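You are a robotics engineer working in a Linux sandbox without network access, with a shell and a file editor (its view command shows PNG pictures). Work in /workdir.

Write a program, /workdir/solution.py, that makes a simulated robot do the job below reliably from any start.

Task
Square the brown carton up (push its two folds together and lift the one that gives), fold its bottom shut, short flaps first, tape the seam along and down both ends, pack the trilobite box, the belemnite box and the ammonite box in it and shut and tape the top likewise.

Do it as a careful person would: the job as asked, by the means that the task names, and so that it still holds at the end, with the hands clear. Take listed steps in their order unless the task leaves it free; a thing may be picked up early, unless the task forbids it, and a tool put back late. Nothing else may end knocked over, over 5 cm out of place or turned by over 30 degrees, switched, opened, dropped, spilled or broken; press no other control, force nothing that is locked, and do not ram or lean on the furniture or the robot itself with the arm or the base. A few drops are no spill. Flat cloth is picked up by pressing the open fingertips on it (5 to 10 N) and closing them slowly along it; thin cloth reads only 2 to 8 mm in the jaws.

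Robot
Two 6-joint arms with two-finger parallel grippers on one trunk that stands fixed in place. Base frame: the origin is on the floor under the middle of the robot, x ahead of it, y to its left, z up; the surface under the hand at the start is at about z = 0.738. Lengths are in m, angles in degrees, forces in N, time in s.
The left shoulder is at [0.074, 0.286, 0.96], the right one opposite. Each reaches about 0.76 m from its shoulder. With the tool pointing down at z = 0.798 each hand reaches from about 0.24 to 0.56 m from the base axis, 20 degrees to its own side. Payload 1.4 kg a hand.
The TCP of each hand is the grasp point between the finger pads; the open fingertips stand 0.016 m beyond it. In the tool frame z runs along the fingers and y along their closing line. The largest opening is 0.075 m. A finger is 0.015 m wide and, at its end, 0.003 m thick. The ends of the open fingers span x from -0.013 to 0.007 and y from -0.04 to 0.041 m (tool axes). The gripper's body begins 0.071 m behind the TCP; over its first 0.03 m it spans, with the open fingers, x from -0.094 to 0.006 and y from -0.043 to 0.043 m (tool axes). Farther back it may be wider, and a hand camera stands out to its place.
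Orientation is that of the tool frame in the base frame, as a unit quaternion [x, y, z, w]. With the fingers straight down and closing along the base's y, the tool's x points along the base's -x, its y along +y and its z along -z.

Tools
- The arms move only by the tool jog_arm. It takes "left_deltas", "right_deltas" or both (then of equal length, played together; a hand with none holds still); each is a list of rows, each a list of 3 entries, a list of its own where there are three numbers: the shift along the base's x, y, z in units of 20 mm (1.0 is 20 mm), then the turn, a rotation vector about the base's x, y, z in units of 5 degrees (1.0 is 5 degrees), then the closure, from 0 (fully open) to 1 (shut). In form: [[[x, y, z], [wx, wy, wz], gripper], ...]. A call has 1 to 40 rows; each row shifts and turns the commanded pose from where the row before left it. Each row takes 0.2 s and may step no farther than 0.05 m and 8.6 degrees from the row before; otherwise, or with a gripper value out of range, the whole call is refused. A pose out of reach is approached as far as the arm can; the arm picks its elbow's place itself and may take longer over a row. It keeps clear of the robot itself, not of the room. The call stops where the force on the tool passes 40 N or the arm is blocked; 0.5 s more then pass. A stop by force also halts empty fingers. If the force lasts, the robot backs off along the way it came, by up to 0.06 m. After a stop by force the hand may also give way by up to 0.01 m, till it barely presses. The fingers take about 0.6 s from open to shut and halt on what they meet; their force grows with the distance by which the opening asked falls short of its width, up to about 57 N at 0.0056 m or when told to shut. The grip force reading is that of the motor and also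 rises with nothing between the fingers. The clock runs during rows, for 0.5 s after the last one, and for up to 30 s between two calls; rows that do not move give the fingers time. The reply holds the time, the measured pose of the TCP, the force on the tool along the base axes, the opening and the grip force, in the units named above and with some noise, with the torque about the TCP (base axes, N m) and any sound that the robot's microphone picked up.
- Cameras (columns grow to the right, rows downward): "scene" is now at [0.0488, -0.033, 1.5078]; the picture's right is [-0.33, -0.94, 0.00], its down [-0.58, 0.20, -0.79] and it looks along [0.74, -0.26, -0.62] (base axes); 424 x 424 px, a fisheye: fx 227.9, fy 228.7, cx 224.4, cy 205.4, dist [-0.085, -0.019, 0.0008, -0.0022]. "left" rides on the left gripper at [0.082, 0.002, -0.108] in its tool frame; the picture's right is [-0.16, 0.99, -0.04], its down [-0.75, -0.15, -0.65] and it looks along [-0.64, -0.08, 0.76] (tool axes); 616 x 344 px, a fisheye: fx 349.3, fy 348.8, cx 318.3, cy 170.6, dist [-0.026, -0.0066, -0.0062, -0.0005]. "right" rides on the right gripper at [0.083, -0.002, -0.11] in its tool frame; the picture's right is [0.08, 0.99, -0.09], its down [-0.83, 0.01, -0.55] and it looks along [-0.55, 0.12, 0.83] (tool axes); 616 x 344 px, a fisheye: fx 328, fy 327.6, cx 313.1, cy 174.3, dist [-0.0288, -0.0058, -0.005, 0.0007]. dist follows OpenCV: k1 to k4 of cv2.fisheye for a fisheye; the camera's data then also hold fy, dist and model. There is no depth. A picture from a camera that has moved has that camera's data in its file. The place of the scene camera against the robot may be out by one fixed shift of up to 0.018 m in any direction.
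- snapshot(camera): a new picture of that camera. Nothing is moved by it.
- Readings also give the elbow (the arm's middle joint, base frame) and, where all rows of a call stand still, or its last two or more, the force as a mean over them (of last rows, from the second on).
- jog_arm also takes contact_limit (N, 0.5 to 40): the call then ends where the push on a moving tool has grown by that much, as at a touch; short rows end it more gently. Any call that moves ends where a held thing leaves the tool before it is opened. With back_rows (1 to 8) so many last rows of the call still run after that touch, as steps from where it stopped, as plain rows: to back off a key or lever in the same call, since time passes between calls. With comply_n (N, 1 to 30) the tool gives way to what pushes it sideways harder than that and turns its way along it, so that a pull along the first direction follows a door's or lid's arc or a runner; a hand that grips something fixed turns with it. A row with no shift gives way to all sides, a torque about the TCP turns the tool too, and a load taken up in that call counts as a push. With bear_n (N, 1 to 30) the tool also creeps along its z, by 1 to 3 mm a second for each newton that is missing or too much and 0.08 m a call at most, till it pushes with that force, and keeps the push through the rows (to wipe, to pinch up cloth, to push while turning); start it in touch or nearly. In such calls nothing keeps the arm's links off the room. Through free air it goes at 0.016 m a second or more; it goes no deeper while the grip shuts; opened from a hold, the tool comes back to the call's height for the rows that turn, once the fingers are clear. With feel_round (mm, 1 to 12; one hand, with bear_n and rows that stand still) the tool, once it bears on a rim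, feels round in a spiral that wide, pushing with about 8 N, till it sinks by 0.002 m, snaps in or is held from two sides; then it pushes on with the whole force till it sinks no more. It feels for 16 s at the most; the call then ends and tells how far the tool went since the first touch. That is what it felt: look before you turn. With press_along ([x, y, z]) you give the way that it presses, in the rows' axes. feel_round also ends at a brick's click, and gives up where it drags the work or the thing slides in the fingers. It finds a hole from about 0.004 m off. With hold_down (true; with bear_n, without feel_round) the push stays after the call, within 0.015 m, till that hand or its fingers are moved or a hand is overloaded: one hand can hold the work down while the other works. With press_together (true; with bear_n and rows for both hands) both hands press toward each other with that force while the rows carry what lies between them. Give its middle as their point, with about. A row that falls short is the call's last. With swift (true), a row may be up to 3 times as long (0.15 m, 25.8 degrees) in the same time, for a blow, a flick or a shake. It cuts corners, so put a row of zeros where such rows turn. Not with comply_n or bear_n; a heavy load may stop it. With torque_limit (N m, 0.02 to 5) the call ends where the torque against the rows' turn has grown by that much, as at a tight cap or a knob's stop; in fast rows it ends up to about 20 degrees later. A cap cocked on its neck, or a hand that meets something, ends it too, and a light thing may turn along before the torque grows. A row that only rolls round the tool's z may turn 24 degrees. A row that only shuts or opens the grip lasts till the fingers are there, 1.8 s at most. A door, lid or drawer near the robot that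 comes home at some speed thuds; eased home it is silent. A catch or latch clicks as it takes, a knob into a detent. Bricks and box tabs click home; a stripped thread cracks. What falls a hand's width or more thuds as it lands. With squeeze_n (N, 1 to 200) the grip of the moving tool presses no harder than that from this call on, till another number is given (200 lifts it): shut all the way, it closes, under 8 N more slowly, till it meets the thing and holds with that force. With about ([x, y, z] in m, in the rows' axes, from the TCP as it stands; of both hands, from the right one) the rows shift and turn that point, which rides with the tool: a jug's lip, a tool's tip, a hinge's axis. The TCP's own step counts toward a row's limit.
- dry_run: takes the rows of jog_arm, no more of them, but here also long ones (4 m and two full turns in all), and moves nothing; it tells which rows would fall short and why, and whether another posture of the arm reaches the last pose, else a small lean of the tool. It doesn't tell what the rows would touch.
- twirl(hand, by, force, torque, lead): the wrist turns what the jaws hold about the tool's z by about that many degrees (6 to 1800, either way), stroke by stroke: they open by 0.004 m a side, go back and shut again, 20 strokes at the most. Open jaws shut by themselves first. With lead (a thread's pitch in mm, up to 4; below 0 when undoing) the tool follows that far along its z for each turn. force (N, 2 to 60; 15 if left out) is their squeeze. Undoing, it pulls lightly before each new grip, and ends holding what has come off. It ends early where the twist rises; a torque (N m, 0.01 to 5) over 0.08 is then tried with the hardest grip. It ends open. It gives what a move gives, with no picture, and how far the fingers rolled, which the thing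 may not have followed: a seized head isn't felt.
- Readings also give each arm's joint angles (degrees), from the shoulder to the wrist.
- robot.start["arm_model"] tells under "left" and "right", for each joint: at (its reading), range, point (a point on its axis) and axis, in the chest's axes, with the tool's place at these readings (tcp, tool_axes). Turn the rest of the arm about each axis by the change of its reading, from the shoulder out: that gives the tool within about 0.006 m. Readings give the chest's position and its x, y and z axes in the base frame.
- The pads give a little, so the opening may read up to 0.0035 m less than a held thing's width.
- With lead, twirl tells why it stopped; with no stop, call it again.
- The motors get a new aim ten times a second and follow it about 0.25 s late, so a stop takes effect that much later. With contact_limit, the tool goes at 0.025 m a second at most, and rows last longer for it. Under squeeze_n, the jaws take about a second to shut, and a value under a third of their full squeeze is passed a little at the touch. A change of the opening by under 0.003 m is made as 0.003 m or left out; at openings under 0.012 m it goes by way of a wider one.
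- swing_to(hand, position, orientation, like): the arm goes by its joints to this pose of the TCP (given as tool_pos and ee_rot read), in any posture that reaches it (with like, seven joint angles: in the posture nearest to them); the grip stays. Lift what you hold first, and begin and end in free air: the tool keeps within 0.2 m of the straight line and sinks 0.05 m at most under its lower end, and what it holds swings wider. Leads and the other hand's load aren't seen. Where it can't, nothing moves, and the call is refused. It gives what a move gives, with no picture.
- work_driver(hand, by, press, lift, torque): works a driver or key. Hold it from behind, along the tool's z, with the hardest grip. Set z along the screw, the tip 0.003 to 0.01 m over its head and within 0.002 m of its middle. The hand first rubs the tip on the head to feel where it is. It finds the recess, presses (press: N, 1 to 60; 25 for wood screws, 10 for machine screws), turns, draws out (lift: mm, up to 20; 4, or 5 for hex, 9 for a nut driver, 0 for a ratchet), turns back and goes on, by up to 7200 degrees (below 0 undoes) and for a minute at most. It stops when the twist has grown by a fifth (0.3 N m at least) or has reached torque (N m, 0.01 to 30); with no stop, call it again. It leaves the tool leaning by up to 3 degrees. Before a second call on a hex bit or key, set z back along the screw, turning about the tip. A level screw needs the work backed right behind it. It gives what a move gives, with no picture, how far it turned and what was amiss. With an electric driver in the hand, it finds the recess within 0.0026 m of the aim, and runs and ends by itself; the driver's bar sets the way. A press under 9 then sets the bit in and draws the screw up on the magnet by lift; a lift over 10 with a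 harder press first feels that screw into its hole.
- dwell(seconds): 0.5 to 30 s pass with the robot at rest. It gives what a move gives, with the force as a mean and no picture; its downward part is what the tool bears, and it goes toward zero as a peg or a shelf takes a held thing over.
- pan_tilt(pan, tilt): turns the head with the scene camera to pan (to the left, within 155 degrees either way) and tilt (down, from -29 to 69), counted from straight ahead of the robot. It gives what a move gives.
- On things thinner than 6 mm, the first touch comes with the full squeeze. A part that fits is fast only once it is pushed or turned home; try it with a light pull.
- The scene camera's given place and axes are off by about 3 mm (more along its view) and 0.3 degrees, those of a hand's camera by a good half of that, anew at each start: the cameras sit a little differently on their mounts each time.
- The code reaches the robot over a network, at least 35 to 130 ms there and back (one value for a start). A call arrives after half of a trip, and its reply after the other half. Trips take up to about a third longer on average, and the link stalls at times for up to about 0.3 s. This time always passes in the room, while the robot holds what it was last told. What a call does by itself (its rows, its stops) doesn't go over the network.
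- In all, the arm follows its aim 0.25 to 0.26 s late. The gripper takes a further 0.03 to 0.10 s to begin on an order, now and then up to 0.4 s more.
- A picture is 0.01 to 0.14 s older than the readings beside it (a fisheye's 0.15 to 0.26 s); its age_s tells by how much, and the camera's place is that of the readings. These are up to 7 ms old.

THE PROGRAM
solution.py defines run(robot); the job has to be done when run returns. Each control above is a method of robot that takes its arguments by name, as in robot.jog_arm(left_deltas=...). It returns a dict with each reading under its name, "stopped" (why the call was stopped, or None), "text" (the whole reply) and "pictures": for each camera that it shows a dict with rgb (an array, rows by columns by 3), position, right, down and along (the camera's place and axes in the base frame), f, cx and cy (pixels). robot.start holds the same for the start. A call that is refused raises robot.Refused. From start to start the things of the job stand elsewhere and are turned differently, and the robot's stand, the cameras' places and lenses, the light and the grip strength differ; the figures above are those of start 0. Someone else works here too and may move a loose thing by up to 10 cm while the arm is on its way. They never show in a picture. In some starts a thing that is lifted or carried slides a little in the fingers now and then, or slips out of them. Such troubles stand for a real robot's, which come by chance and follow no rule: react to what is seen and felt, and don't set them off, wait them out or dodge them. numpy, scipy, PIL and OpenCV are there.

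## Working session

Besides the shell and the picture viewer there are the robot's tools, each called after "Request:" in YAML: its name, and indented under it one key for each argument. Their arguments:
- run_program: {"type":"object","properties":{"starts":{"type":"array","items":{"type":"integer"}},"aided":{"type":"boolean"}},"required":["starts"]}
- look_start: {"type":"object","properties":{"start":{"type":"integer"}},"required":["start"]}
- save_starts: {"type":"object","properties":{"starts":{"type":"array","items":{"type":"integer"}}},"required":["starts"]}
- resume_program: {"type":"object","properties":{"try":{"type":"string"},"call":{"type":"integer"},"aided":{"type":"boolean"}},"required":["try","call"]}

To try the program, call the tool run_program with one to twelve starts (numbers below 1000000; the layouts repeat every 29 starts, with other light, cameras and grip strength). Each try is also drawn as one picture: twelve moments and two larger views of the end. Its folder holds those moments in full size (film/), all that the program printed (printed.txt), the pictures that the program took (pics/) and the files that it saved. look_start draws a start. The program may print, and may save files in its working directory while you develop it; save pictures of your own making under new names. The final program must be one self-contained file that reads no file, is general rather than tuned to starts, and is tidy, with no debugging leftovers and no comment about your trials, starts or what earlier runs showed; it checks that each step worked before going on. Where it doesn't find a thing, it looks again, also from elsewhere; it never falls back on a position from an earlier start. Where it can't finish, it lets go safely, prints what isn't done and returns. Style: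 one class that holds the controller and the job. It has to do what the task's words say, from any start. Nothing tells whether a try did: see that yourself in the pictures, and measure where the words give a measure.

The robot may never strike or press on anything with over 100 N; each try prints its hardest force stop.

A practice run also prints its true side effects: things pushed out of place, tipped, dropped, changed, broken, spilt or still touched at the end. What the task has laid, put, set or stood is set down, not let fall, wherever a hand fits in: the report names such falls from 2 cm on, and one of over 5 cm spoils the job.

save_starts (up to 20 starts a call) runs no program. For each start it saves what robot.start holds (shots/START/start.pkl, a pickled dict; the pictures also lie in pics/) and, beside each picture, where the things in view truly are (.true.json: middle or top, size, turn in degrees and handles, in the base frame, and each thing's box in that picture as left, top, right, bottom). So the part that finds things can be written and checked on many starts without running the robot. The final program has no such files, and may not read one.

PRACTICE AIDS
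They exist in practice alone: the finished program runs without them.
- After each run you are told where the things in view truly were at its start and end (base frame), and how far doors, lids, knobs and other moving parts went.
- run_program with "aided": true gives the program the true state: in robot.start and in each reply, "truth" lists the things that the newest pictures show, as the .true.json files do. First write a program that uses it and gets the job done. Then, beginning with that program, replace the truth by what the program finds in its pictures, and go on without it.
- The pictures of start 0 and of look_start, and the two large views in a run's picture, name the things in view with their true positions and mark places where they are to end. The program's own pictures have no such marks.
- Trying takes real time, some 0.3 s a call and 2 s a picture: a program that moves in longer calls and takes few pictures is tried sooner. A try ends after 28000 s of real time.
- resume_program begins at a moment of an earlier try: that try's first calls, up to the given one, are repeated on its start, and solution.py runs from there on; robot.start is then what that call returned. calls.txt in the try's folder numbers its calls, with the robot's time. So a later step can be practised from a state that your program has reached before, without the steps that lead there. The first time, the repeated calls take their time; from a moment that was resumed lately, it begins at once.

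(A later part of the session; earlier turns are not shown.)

View /tmp/a.png

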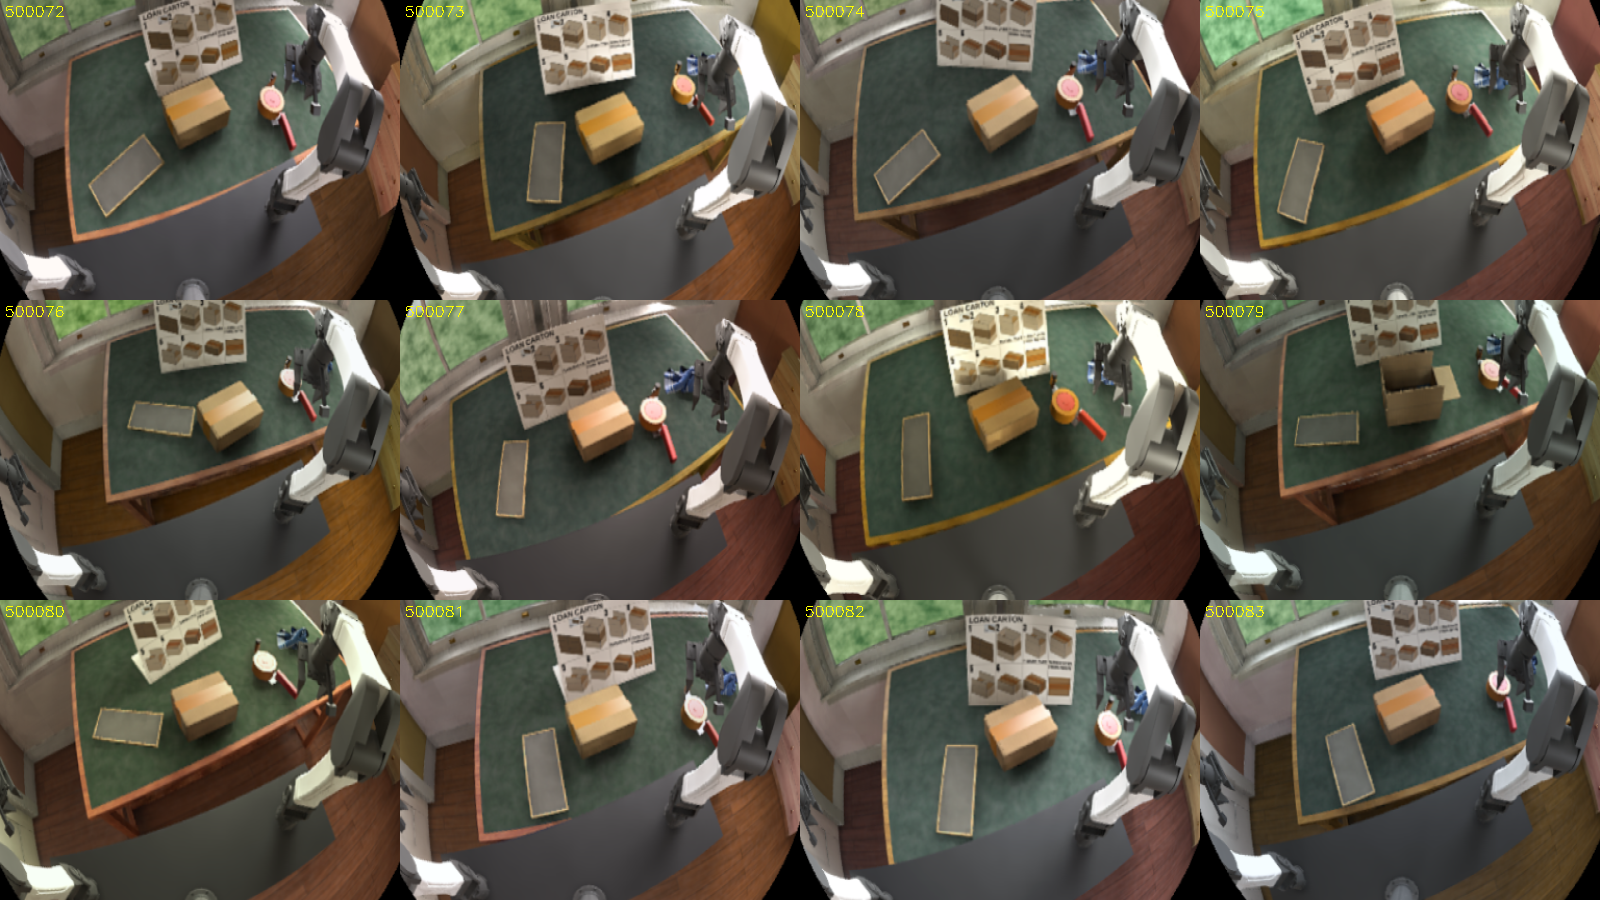

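```bash
cd /workdir; dev/lr 138_start500079 270 318 | cut -c1-140
```

```text
270 t532 travel<rest l [283,456,992] e[1,2,2] w30 
 seen [482,-206] 11 moved 5 q0.96 
! is_open True 
== 9 packing the trilobite box call 272
273 t533 travel<rest l [281,456,992] e[0,1,2] w30 | r [277,-458,990] e[-4,-3,0] w75 
 seen [482,-206] 11 moved 0 q0.95 
! is_open True 
! plan_box (-11.3 left [532,189,774,-56,0,-29,0] [525,171,774,-17,0,-29,0]) 
! choose_spot [480,-230,730,10] 
275 t536 travel<flank l [281,455,991] e[0,0,1] | r [277,-457,989] e[-4,-3,-1] 
276 t540 travel<flank l [452,-78,834] e[-5,0,-4] | r [505,-327,835] e[-1,6,-3] 
 seen [482,-207] 10 moved 1 q0.93 
278 t543 hug l [463,-101,801] e[-1,4,1] F[2,-8,-1] | r [499,-311,791] e[-2,-2,-9] F[-1,6,2] 
279 t545 hug l [456,-101,826] e[-2,1,-7] | r [498,-361,825] e[-5,-2,-8] 
 seen [482,-231] 9 moved 2 q0.94 
! plan_box (0.0894 left [532,189,774,-56,0,-17,0] [410,-80,766,20,0,-17,0]) 
281 t548 travel<rest r [278,-452,992] e[-3,3,2] 
282 t553 travel<take_box l [520,208,823] e[2,-1,-1] w75 
285 t555 take_box l [523,189,781] e[-2,-2,-5] w66 
288 t558 take_box l [523,193,758] e[-1,2,-1] w66 
291 t561 jaws<pick_up l [525,191,757] e[1,0,-2] w51 NEAR {'l:trilobite': -48}
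292 t562 take_box l [524,191,804] e[0,0,-5] w51 
293 t568 travel<put_down l [409,-84,793] e[-1,-4,2] w51 
294 t569 put_down l [410,-85,754] e[0,-5,3] w51 
295 t570 let_go<put_down l [409,-84,750] e[-1,-4,-1] w51 
296 t571 jaws<let_go l [409,-83,750] e[-1,-3,-1] w67 
297 t572 put_down l [414,-86,839] e[4,-6,-2] w67 
! plan_box (0.221 right [410,-80,766,20,0,-5,0] None) 
298 t577 travel<rest l [284,455,992] e[3,0,2] w67 
299 t580 travel<take_box r [381,-92,816] e[-7,-4,0] w75 NEAR {'r:carton': -23}
302 t583 take_box r [396,-89,814] e[2,-4,36] w66 
305 t585 take_box r [409,-83,810] e[15,1,59] w66 
306 t586 jaws<pick_up r [409,-83,810] e[15,1,59] w66 
307 t587 pick_up<take_box r [394,-82,826] e[0,2,-5] w66 
! plan_box (0.324 right [408,-79,766,21,0,-5,0] None) 
308 t588 travel<rest l [284,455,992] e[3,0,2] w67 
309 t590 travel<take_box r [385,-83,817] e[-2,4,1] w75 NEAR {'r:carton': -12}
312 t592 take_box r [405,-77,812] e[12,5,34] w66 
315 t595 take_box r [404,-80,809] e[12,2,58] w66 
316 t595 jaws<pick_up r [404,-80,809] e[12,2,58] w66 
317 t597 pick_up<take_box r [396,-76,827] e[3,6,-4] w66 
! plan_box (0.469 right [408,-77,766,19,0,-5,0] None) 
318 t598 travel<rest l [284,455,992] e[3,0,2] w67 
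```

```bash
cd /workdir && dev/lr 138_start500079 555 573 | cut -c1-140
```

```text
555 t892 travel<look_inside r [488,-266,930] e[-3,4,-5] w75 
 note inside 0.102
== 12 folding the top call 558
559 t895 travel<rest l [323,346,988] e[-3,-1,-2] w66 
! plan_short z[0.24,-0.52,-0.82]x[0.07,-0.83,0.55] 
560 t898 travel<press_short r [490,-266,931] e[-1,4,-4] 
561 t900 travel<press_short r [510,-362,921] e[-3,0,-2] 
 seen [482,-236] 15 moved 1 q0.94 
563 t901 press_short r [508,-339,898] e[-1,1,-1] 
564 t904 press_short r [498,-297,883] e[7,-28,37] F[1,5,-14] 
 seen [477,-206] 15 moved 31 q0.95 
566 t906 press_short r [506,-291,880] e[14,-30,69] F[2,2,-20] 
567 t907 press_short r [505,-291,876] e[12,-30,66] F[2,2,-23] 
 seen [481,-180] 16 moved 26 q0.95 
569 t910 release_short<press_short r [503,-247,928] e[5,-6,2] 
 seen [481,-146] 16 moved 34 q0.92 
571 t914 travel<flank l [322,346,987] e[-4,-1,-3] 
572 t917 travel<flank l [441,-20,835] e[-4,1,-3] | r [515,-276,835] e[-2,-4,-3] 
 seen [483,-149] 15 moved 4 q0.87 
```

```bash
cd /workdir && dev/lr 138_start500079 573 612 | grep -v "flank\|rest\|hug" | cut -c1-110; dev/lr 138_start500079 318 445 | grep -E "plan_box|seen|TROUBLE" | cut -c1-80 | sed -n '1p;6p;11,30p'; python3 - <<'E'
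import cv2,numpy as np,glob
D='runs/138_start500079'; I=[]
for n in (435,562,565,568,578,604):
    f=sorted(f for f in glob.glob(D+'/v*_scene.png') if int(f.split('/v')[-1][:3])>=n)[0]
    a=cv2.resize(cv2.imread(f)[100:230,170:320],None,fx=3,fy=3,interpolation=cv2.INTER_CUBIC); a=np.clip(a*1.5,0,255).astype(np.uint8); cv2.putText(a,f[-13:-10],(4,16),0,.6,(0,255,255),1); I.append(a)
cv2.imwrite('/tmp/a.png',np.vstack([np.hstack(I[:3]),np.hstack(I[3:])]))
E
```

```text
 seen [484,-202] 8 moved 9 q0.86 
! plan_short z[0.18,-0.53,-0.83]x[0.12,-0.82,0.56] 
578 t930 travel<press_short r [496,-285,908] e[-2,5,-5] 
 seen [477,-187] 8 moved 16 q0.94 
! plan_short z[0.18,-0.53,-0.83]x[0.12,-0.82,0.56] 
581 t932 travel<press_short r [489,-272,908] e[-2,3,-5] 
 seen [477,-187] 8 moved 0 q0.95 
583 t934 press_short r [485,-250,886] e[-1,3,-2] 
584 t936 press_short r [471,-216,825] e[-11,6,-21] F[0,0,-1] 
 seen [476,-186] 8 moved 2 q0.95 
586 t938 press_short r [473,-224,787] e[-10,11,-21] F[0,-1,-2] 
 seen [475,-187] 8 moved 2 q0.91 
588 t940 release_short r [489,-245,924] e[4,5,-2] 
 seen [477,-187] 8 moved 2 q0.95 
 seen [478,-169] 12 moved 19 q0.82 
 seen [494,-210] 2 moved 18 q0.84 
! plan_short z[0.04,0.56,-0.83]x[-0.1,0.83,0.56] 
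596 t960 travel<press_short r [478,-78,920] e[-3,3,-4] 
 seen [492,-211] 2 moved 2 q0.83 
598 t962 press_short r [477,-101,897] e[-3,3,-2] 
599 t965 press_short r [481,-140,884] e[-1,36,38] F[1,-7,-12] 
 seen [497,-239] 2 moved 29 q0.61 
601 t968 press_short r [493,-147,882] e[6,35,71] F[2,-1,-19] 
602 t969 press_short r [491,-148,877] e[4,34,66] F[2,-2,-22] 
 seen [507,-266] 1 moved 29 q0.72 
604 t972 release_short<press_short r [502,-193,929] e[4,9,3] 
 seen [519,-309] 0 moved 44 q0.84 
 seen [520,-307] -2 moved 4 q0.89 
 seen [493,-213] 12 moved 13 q0.84 
! plan_short z[-0.06,0.56,-0.83]x[-0.24,0.8,0.56] 
612 t991 travel<press_short r [462,-122,907] e[-3,6,-6] 
 seen [491,-212] 14 moved 4 q0.78 
! plan_box (0.527 right [408,-75,766,17,0,-5,0] None) 
! plan_box (0.65 right [405,-68,766,18,0,-5,0] None) 
TROUBLE the trilobite box can't be packed
 seen [465,-185] 15 moved 50 q0.96 
 seen [465,-185] 15 moved 0 q0.96 
! plan_box (-0.76 right [404,-65,766,17,0,-5,0] None) 
 seen [465,-185] 15 moved 1 q0.95 
 seen [485,-229] 11 moved 5 q0.93 
! plan_box (0.65 right [404,-65,766,17,0,-5,0] None) 
```

View /tmp/a.png

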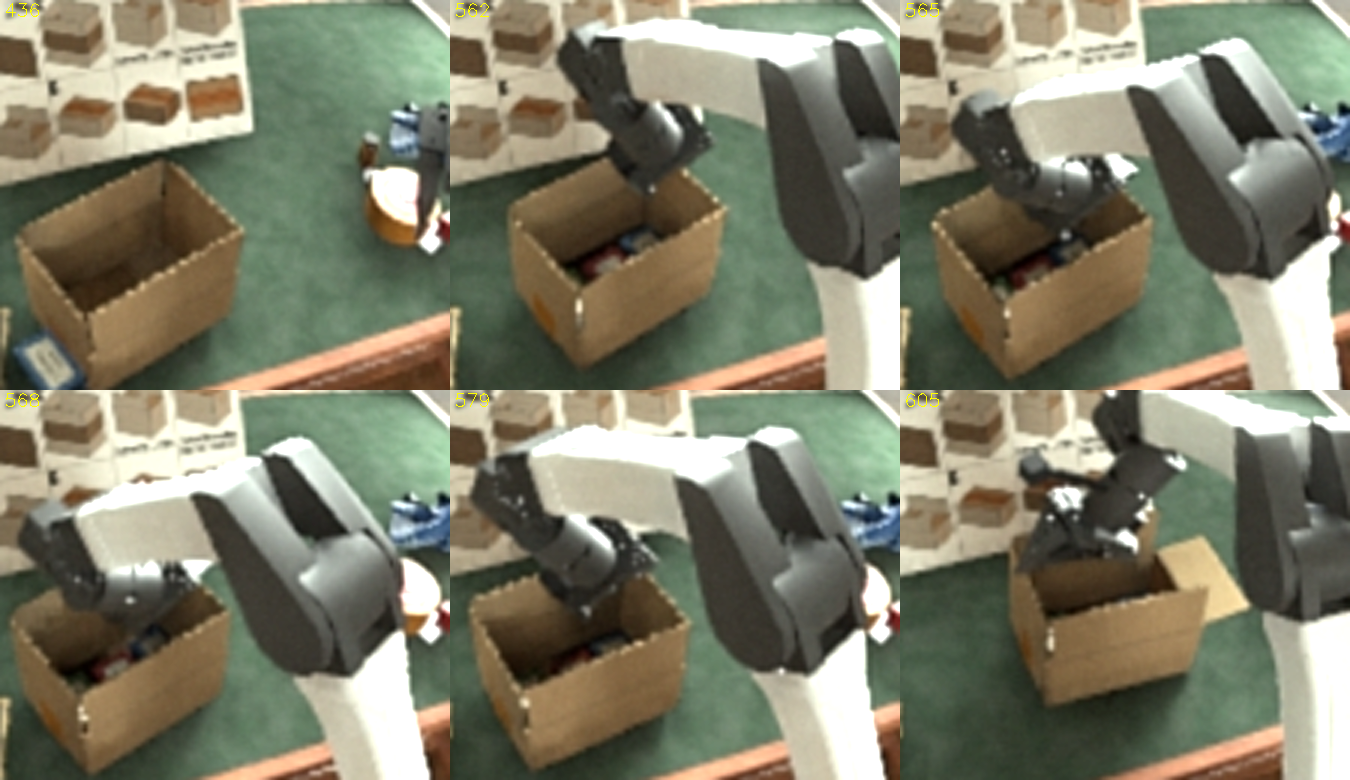

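```bash
cd /workdir; python3 - <<'E'
import glob,re,numpy as np
r=[];t=[]
for D in sorted(glob.glob('runs/1[123]*_start*')):
    try: T=open(D+'/log.txt').read()
    except OSError: continue
    for m in re.finditer(r'\n(\d+) t\d+ press_short<fold_flaps r \S+ e\S+ w\d+.*\n\d+ t\d+ press_short<fold_flaps r \S+ e(\S+) F',T): r.append((eval(m[2])[2],D[5:8]+D[-6:],m[1]))
    for m in re.finditer(r'# \d+ (?:left|right) .*\n(\d+) t\d+ take_box<pack . \S+ e(\S+) w',T):
        if '500079' not in D: t.append((eval(m[2])[2],D[5:8]+D[-6:],m[1]))
print(len(r),sorted(r)[::-1][:9]); print(len(t),sorted(t)[::-1][:6])
E
grep -n -A22 "^def arm_balls" src/a_head.py; grep -n -B1 -A8 "HAND_BALLS =\|FINGER" src/a_head.py | head -30
```

```text
294 [(38, '138500079', '598'), (37, '138500079', '563'), (20, '126500034', '123'), (12, '123500034', '202'), (10, '133500063', '154'), (9, '111rt2920', '402'), (8, '138500082', '383'), (8, '133500069', '450'), (8, '130500051', '497')]
402 [(10, '123500033', '349'), (7, '125500033', '353'), (7, '122500018', '317'), (4, '138500072', '319'), (4, '130500059', '383'), (3, '138500081', '308')]
122:def arm_balls(hand, p, axes, opening=0.0, cargo=()):
123-    """Centres and radii of balls that fill the hand and the forearm in these poses; the fingertips come first."""
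124-    q = inverse(hand, p, axes)
125-    finger = FINGER_BALLS + [0, opening / 2, 0, 0]
126-    balls = np.vstack([np.stack([finger, finger * [1, -1, 1, 1]], 1).reshape(-1, 4), HAND_BALLS, *cargo])
127-    plane = rot("z", SIDE[hand] * q[..., 0])
128-    link = plane @ rot("y", q[..., 1:4].sum(-1) - 90)
129-    knuckle = p - axes @ HAND
130-    wrist = knuckle - WRIST * link[..., 0]
131-    elbow = shoulder(hand) + 0.02 * plane[..., 0] + (plane @ rot("y", q[..., 1]))[..., 2] * UPPER_ARM
132-    arm = np.stack([knuckle + 0.06 * link[..., 2]] + [wrist + (elbow - wrist) * k for k in (0, 0.25, 0.5, 0.75, 1)], -2)
133-    return (np.concatenate([p[..., None, :] + balls[:, :3] @ np.swapaxes(axes, -1, -2), arm], -2),
134-            np.r_[balls[:, 3], [0.04] * 6])
135-
136-
137-def box_distance(points, box):
138-    centre, axes, half = box
139-    d = np.abs((points - centre) @ axes) - half
140-    return np.linalg.norm(np.maximum(d, 0), axis=-1) + np.minimum(d.max(-1), 0)
141-
142-
143-def grid(*ranges):
144-    return np.stack(np.meshgrid(*ranges, indexing="ij"), -1).reshape(-1, len(ranges))
110-# Balls (x, y, z, radius in mm, tool axes) that fill a finger and the rest of a hand.
111:FINGER_BALLS = np.array([[-9, 1, 12, 3], [3, 1, 12, 3], [-22, 3, -5, 6], [1, 3, -5, 6], [-38, 7, -25, 10],
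112-                         [-20, 7, -25, 10], [-2, 7, -25, 10], [-52, 11, -43, 13], [-28, 11, -43, 13],
113-                         [-4, 11, -43, 13], [-83, 12, -56, 12]]) / 1000
114:HAND_BALLS = np.array([[x, y, -76, 15] for x in (-81, -44, -7) for y in (-31, 0, 31)]
115-                      + [[-44, 0, z, 31] for z in (-110, -140, -170)]
116-                      + [[x, 0, -124, 6] for x in (0, 25, 50)] + [[87, y, -120, 18] for y in (-8, 8)]) / 1000
117-STAND = (np.array([0.0, 0.0, 0.828]), np.eye(3), np.array([0.175, 0.46, 0.028]))
118-BODY = [STAND, (1.2 * Z, np.eye(3), np.array([0.105, 0.1, 0.36]))] + [
119-    (shoulder(hand), np.eye(3), np.array([0.052, 0.052, 0.09])) for hand in SIDE]
120-
121-
122-def arm_balls(hand, p, axes, opening=0.0, cargo=()):
--
124-    q = inverse(hand, p, axes)
125:    finger = FINGER_BALLS + [0, opening / 2, 0, 0]
126-    balls = np.vstack([np.stack([finger, finger * [1, -1, 1, 1]], 1).reshape(-1, 4), HAND_BALLS, *cargo])
127-    plane = rot("z", SIDE[hand] * q[..., 0])
128-    link = plane @ rot("y", q[..., 1:4].sum(-1) - 90)
129-    knuckle = p - axes @ HAND
130-    wrist = knuckle - WRIST * link[..., 0]
131-    elbow = shoulder(hand) + 0.02 * plane[..., 0] + (plane @ rot("y", q[..., 1]))[..., 2] * UPPER_ARM
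132-    arm = np.stack([knuckle + 0.06 * link[..., 2]] + [wrist + (elbow - wrist) * k for k in (0, 0.25, 0.5, 0.75, 1)], -2)
133-    return (np.concatenate([p[..., None, :] + balls[:, :3] @ np.swapaxes(axes, -1, -2), arm], -2),
```

```bash
cd /workdir; cat src/q_pack.py
```

```text
    # ------------------------------------------------------------------ the boxes

    def hold_ease(self, hand, name, holds):
        """The ease of these holds on a box and of lifting it."""
        ease = np.min([self.ease(hand, *box_pose(holds, above),
                                 touch=("table", "board", *self.boxes), opening=0.056, **{name: []})
                       for above in (0, 0.065)], 0)
        return np.minimum(ease, 0.3 + ease / 4) - np.abs(holds[..., 4]) / 70

    def slot(self):
        """The pose in which the next box is set down in the carton."""
        along, tilt = self.slots[0]
        lid = at(self.carton, -0.015, along, 2 * CARD + BOX_HEIGHT + abs(tilt) / 3000)
        return box_pose(np.r_[lid, self.carton[3], tilt, HOLDS[STRAIGHT][0, 5:]])

    def free_places(self, name):
        """Places between the arms where a box can stand, on the felt or within the board's rim."""
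        places = grid(np.arange(0.23, 0.55, 0.02), np.arange(-0.14, 0.17, 0.02), [self.table], range(0, 180, 20))
        outline, (middle, axes, half) = CORNERS[1::2] * [0.04, 0.025, 0.01], self.obstacles["board"][0]
        places = np.vstack([places, [[*(middle + along * axes[:, 1])[:2], self.table, heading(axes[:, 0]) + turn]
                                     for along, turn in grid(np.arange(-0.095, 0.1, 0.01), (0, 70, 90, 110))]])
        within = (half - np.abs((at_all(places, outline) - middle) @ axes))[..., :2].min((1, 2)) > 0.014
        outline = np.vstack([outline, border(0.04, 0.025, 0.01, 3)])
        things, felt = self.room(places, outline, name, "board")
        free = (things > 0.017) & (within | (felt > 0.015) & (self.room(places, outline, name)[0] > 0.018))
        return (places + np.outer(BOX_HEIGHT + BOARD_HEIGHT * within, [0, 0, 1, 0]))[free]

    def plan_box(self, name):
        """The hand and its hold for a box; and a hold on the table, if the right hand can't take it as it has to go in."""
        holds = HOLDS + np.r_[self.boxes[name], 0, 0, 0]
        takes = {hand: self.hold_ease(hand, name, holds) for hand in SIDE}
        straight = takes["right"] - 9 * ~STRAIGHT
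        options = [(straight.max() + 0.1, "right", holds[straight.argmax()], None)]
        places = self.free_places(name)[:, None] @ np.eye(4, 7)
        if straight.max() > 0.12 or not len(places):
            return options[0]
        onward = self.hold_ease("right", name, places + HOLDS[STRAIGHT]).max(1)
        fair = np.nonzero(onward > onward.max() - 0.3)[0]
        places, onward = (values[fair[::len(fair) // 250 + 1]] for values in (places, onward))
        for hand in SIDE:
            picks = np.repeat(np.argsort(-takes[hand])[:8], 2)
            puts = places + HOLDS[picks] * [0, 0, 0, 0, 0, 1, 1] + np.arange(len(picks))[:, None] % 2 * [0, 0, 0, 180, 0, 0, 0]
            ease = np.broadcast_arrays(takes[hand][picks], self.hold_ease(hand, name, puts), onward[:, None])
            ease = np.min(ease, 0) + sum(ease) / 20 - np.linalg.norm((places - holds[0])[..., :2], axis=-1) / 4
            where, pick = np.unravel_index(ease.argmax(), ease.shape)
            options.append((ease.max(), hand, holds[picks[pick]], puts[where, pick]))
        return max(options, key=lambda option: option[0])

    def find_box(self, name):
        """Look for a box from the head, with the arms out of the way, and then the carton too."""
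        for out, nearer in ((45, 0), (80, 0), (80, 0.07)):
            if nearer:
                self.shove(self.spot - [nearer, 0, 0, 0])
            self.rest(*SIDE, out=out)
            view = self.look()
            self.track(view)
            found = self.spot_boxes(view, np.array([0.45, -0.1, self.table + BOX_HEIGHT]), 0.55, 0.0015)
            for other in set(found) & set(self.boxes):
                lid = found[other]
                if box_distance(lid[:3] - 0.03 * Z, self.obstacles["board"][0]) < 0:
                    lid[:3] = ground(view, project(view, lid[:3]), lid[2] + BOARD_HEIGHT)
                self.set_box(other, lid)
            around = self.on_table(view, self.places(0.008, [0], IDEAL + [0, 0.1, 0, 0], 0.42))
            place = found[name] if name in found else self.spot_fallen_box(view, name, around)
            if place is not None:
                return self.set_box(name, place)
        raise Trouble(f"the {name} box isn't to be seen")

    def topple(self, name, hand):
        """With the open fingers about its top, tip a box that stands on its end over, to the side with more room."""
        place = self.boxes[name]
        ends = np.array([[*at(place, 0, side, 0)[:2], self.table, place[3] + 90] for side in (-0.06, 0.06)])
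        end = least(ends, -np.min(self.room(ends, border(0.04, 0.025, 0.01), name, "board"), 0))
        self.nudge(hand, (end - place)[:3] * [1.1, 1.1, 0], step=0.008)
        self.nudge(hand, 0.04 * Z)
        self.set_box(name, end + [0, 0, BOX_HEIGHT, 0])

    def take_box(self, name, hand, hold, within):
        """Look at a box from close by and pick it up, if it is so near where it was thought; False if that didn't work."""
        (p, axes), self.closure[hand] = box_pose(hold, 0.065), 0.0
        backs = p - np.linspace(0.08, 0, 5)[:, None] * axes[:, 2] * [1, 1, 0]
        self.travel({hand: (least(backs, lack(self.ease(hand, backs, axes), 0.2)), axes)})
        view = self.look(hand)
        place = self.spot_boxes(view, hold[:3], 0.08, 0.0007).get(name)
        if place is None:
            place = self.spot_fallen_box(view, name, self.places(0.005, [0], hold, 0.06))
        if place is None:
            raise Slip(f"the {name} box is gone")
        place[3] = hold[3] + wrap(place[3] - hold[3], 180)
        self.set_box(name, place)
        if apart(place - hold[:4]) > within:
            return False
        hold, self.closure[hand] = np.r_[place, hold[4:]], 1 - 0.066 / OPENING
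        self.move(hand, box_pose(hold, 0.027))
        self.settle(hand, within=0.002, tries=2)
        self.move(hand, box_pose(hold), step=0.01)
        if place[2] > self.table + 0.06:
            self.topple(name, hand)
            return False
        balls = np.c_[at(place, grid([-0.024, 0.024], [-0.009, 0.009], [-0.018])), [0.018] * 4]
        if not self.pick_up(hand, name, (0.03, 0.058), BOX_WEIGHT, balls[:, :3].mean(0), balls, 25):
            return False
        self.nudge(hand, 0.05 * Z, step=0.015)
        return True

    def stow(self, name):
        """Set the box in the right hand down in the carton; the near flap passes between the hand and its camera."""
        tried = False
        for aside, to_floor in ((0, True), (0, True), (0.008, True), (-0.008, True), (0, False), (0, False)):
            axes = frame(self.carton)[1]
            inward = axes @ [0.007, -0.5 * self.slots[0][0], 0]
            p, own = self.slot()
            self.travel({"right": (p + inward + 0.185 * Z, own)})
            moved = self.track()
            if tried and moved > 0.04:
                break
            if moved > 0.015:
                continue
            (p, own), tried = self.slot(), True
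            way = [(p + aside * axes[:, 1] + share * inward + height * Z, own)
                   for share, height in ((1, 0.175), (0.5, 0.11), (0, 0.04))]
            self.move("right", way[0])
            self.settle("right", within=0.003, tries=2)
            self.move("right", *way[1:], step=0.015)
            short = self.pose("right", TIP)[0][2] - way[2][0][2]
            if short < 0.012:
                self.settle("right", within=0.003, tries=2)
                if self.lower(0.022) and self.lower(0.018) or not to_floor:
                    self.let_go("right", self.width("right") + 0.007)
                    self.move("right", (self.aimed("right", TIP)[0] - 0.025 * own[:, 2], own), *way[1::-1], step=0.02)
                    return
            self.move("right", *way[1::-1], step=0.02)
            if short > 0.05:
                break
        raise Trouble(f"the {name} box doesn't go into the carton")

    def lower(self, by):
        """Lower the right hand; False if it is held up."""
        self.nudge("right", -by * Z, -Z, step=0.008)
        return self.miss("right")[2] < 0.012

    def look_inside(self, name):
        """Look into the carton with the right hand's camera, from several angles: how far along it a box lies, or None."""
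        self.track()
        floor, self.closure["right"] = grid(np.arange(-0.055, 0.066, 0.002), np.arange(-0.096, 0.097, 0.002), [0.045]), 0.0
        for along, pitch in ((-0.035, 14), (-0.05, 24), (-0.01, 10)):
            p = at(self.carton, 0, along, UPRIGHT + FLAP + 0.04)
            self.travel({"right": (p, self.stance("right", [p], squeeze_axes(1, self.carton[3] + 90, pitch, 0))[0])})
            view = self.look("right")
            image = np.dstack([np.log(cv2.GaussianBlur(view["rgb"], (0, 0), 1.5) + 2), view["clear"]])
            inside, walls = (sample(image, project(view, at(self.carton, spots)))
                             for spots in (floor, border(0.066, 0.096, 0.06, 15)))
            card = np.median(walls[walls[:, 3] > walls[:, 3].max() - 0.01], 0)
            painted = ((inside - card)[:, :3] @ SHADED[name] > 1) & (inside[:, 3] > 0.99)
            self.note("inside", painted.mean().item())
            if painted.mean() > 0.018:
                return floor[painted, 1].mean()
        return None

    def pack(self, name):
        """Set a box down in the carton, by way of the table if need be, and see that it is there."""
        self.set_upright()
        self.shove(self.spot, 0.035)
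        for attempt in range(14):
            ease, hand, hold, relay = self.plan_box(name)
            for aside in (0.05, 0.09):
                if ease < 0:
                    self.shove(self.choose_spot(hold, np.linalg.norm(self.spot[:2] - hold[:2]) + aside))
                    ease, hand, hold, relay = self.plan_box(name)
            self.rest(MATE[hand])
            with suppress(Slip):
                if not self.take_box(name, hand, hold, 0.02 + 0.004 * attempt):
                    continue
                if relay is not None:
                    self.put_down(hand, *box_pose(relay), TIP)
                    self.set_box(name, relay[:4])
                    continue
                self.stow(name)
            if hand == "left":
                self.rest(hand)
            along = self.look_inside(name)
            if along is not None:
                self.slots.remove(min(self.slots, key=lambda slot: abs(slot[0] - along)))
                del self.boxes[name]
                return
            self.find_box(name)
        raise Trouble(f"the {name} box can't be packed")

    def peek(self, camera="scene"):
        pass

    def note(self, *what):
        pass

    # ------------------------------------------------------------------ the job

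    def steps(self):
        def shutting(side):
            return [(f"folding the {side}", self.fold_flaps), (f"taping the {side} from one end", self.tape_first_end),
                    (f"taping the {side} from the other end", partial(self.tape_end, 90))]

        return [("finding the things", self.survey), ("making room", self.make_room), ("squaring the carton up", self.square_up),
                ("turning its bottom up", self.upend), *shutting("bottom"),
                ("tipping the carton over", partial(self.tip, AWAY)), ("standing it upright", self.set_upright),
                *[(f"packing the {name} box", partial(self.pack, name)) for name in SPECIMENS],
                *shutting("top"), ("putting the tape gun back", lambda: self.carry_gun(self.gun_home))]

    def withdraw(self):
        """Put back what is held, let go of the carton and take the hands away."""
        for hand in SIDE:
            with suppress(Trouble, self.robot.Refused):
                self.nudge(hand, TCP)
                if hand in self.taken:
                    self.put_down(hand, *self.taken[hand][2])
                else:
                    self.jaws(hand, max(self.width(hand), 0.03))
                    self.nudge(hand, 0.02 * Z - 0.04 * self.aim[hand][1][:, 2])
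                self.rest(hand)

    def work(self):
        """Do the steps in turn. After trouble, take the hands away, look again and take the step up anew."""
        steps, troubles = self.steps(), []
        while steps and len(troubles) < 3:
            try:
                if troubles and self.spot is not None:
                    self.track()
                steps[0][1]()
                steps, troubles = steps[1:], []
            except (Trouble, self.robot.Refused) as trouble:
                troubles.append(trouble)
            if troubles or not steps:
                self.withdraw()
        if steps:
            print(f"Stopped: {troubles[0]}. Not done: {', '.join(name for name, _ in steps)}.")


def run(robot):
    Packer(robot).work()
```

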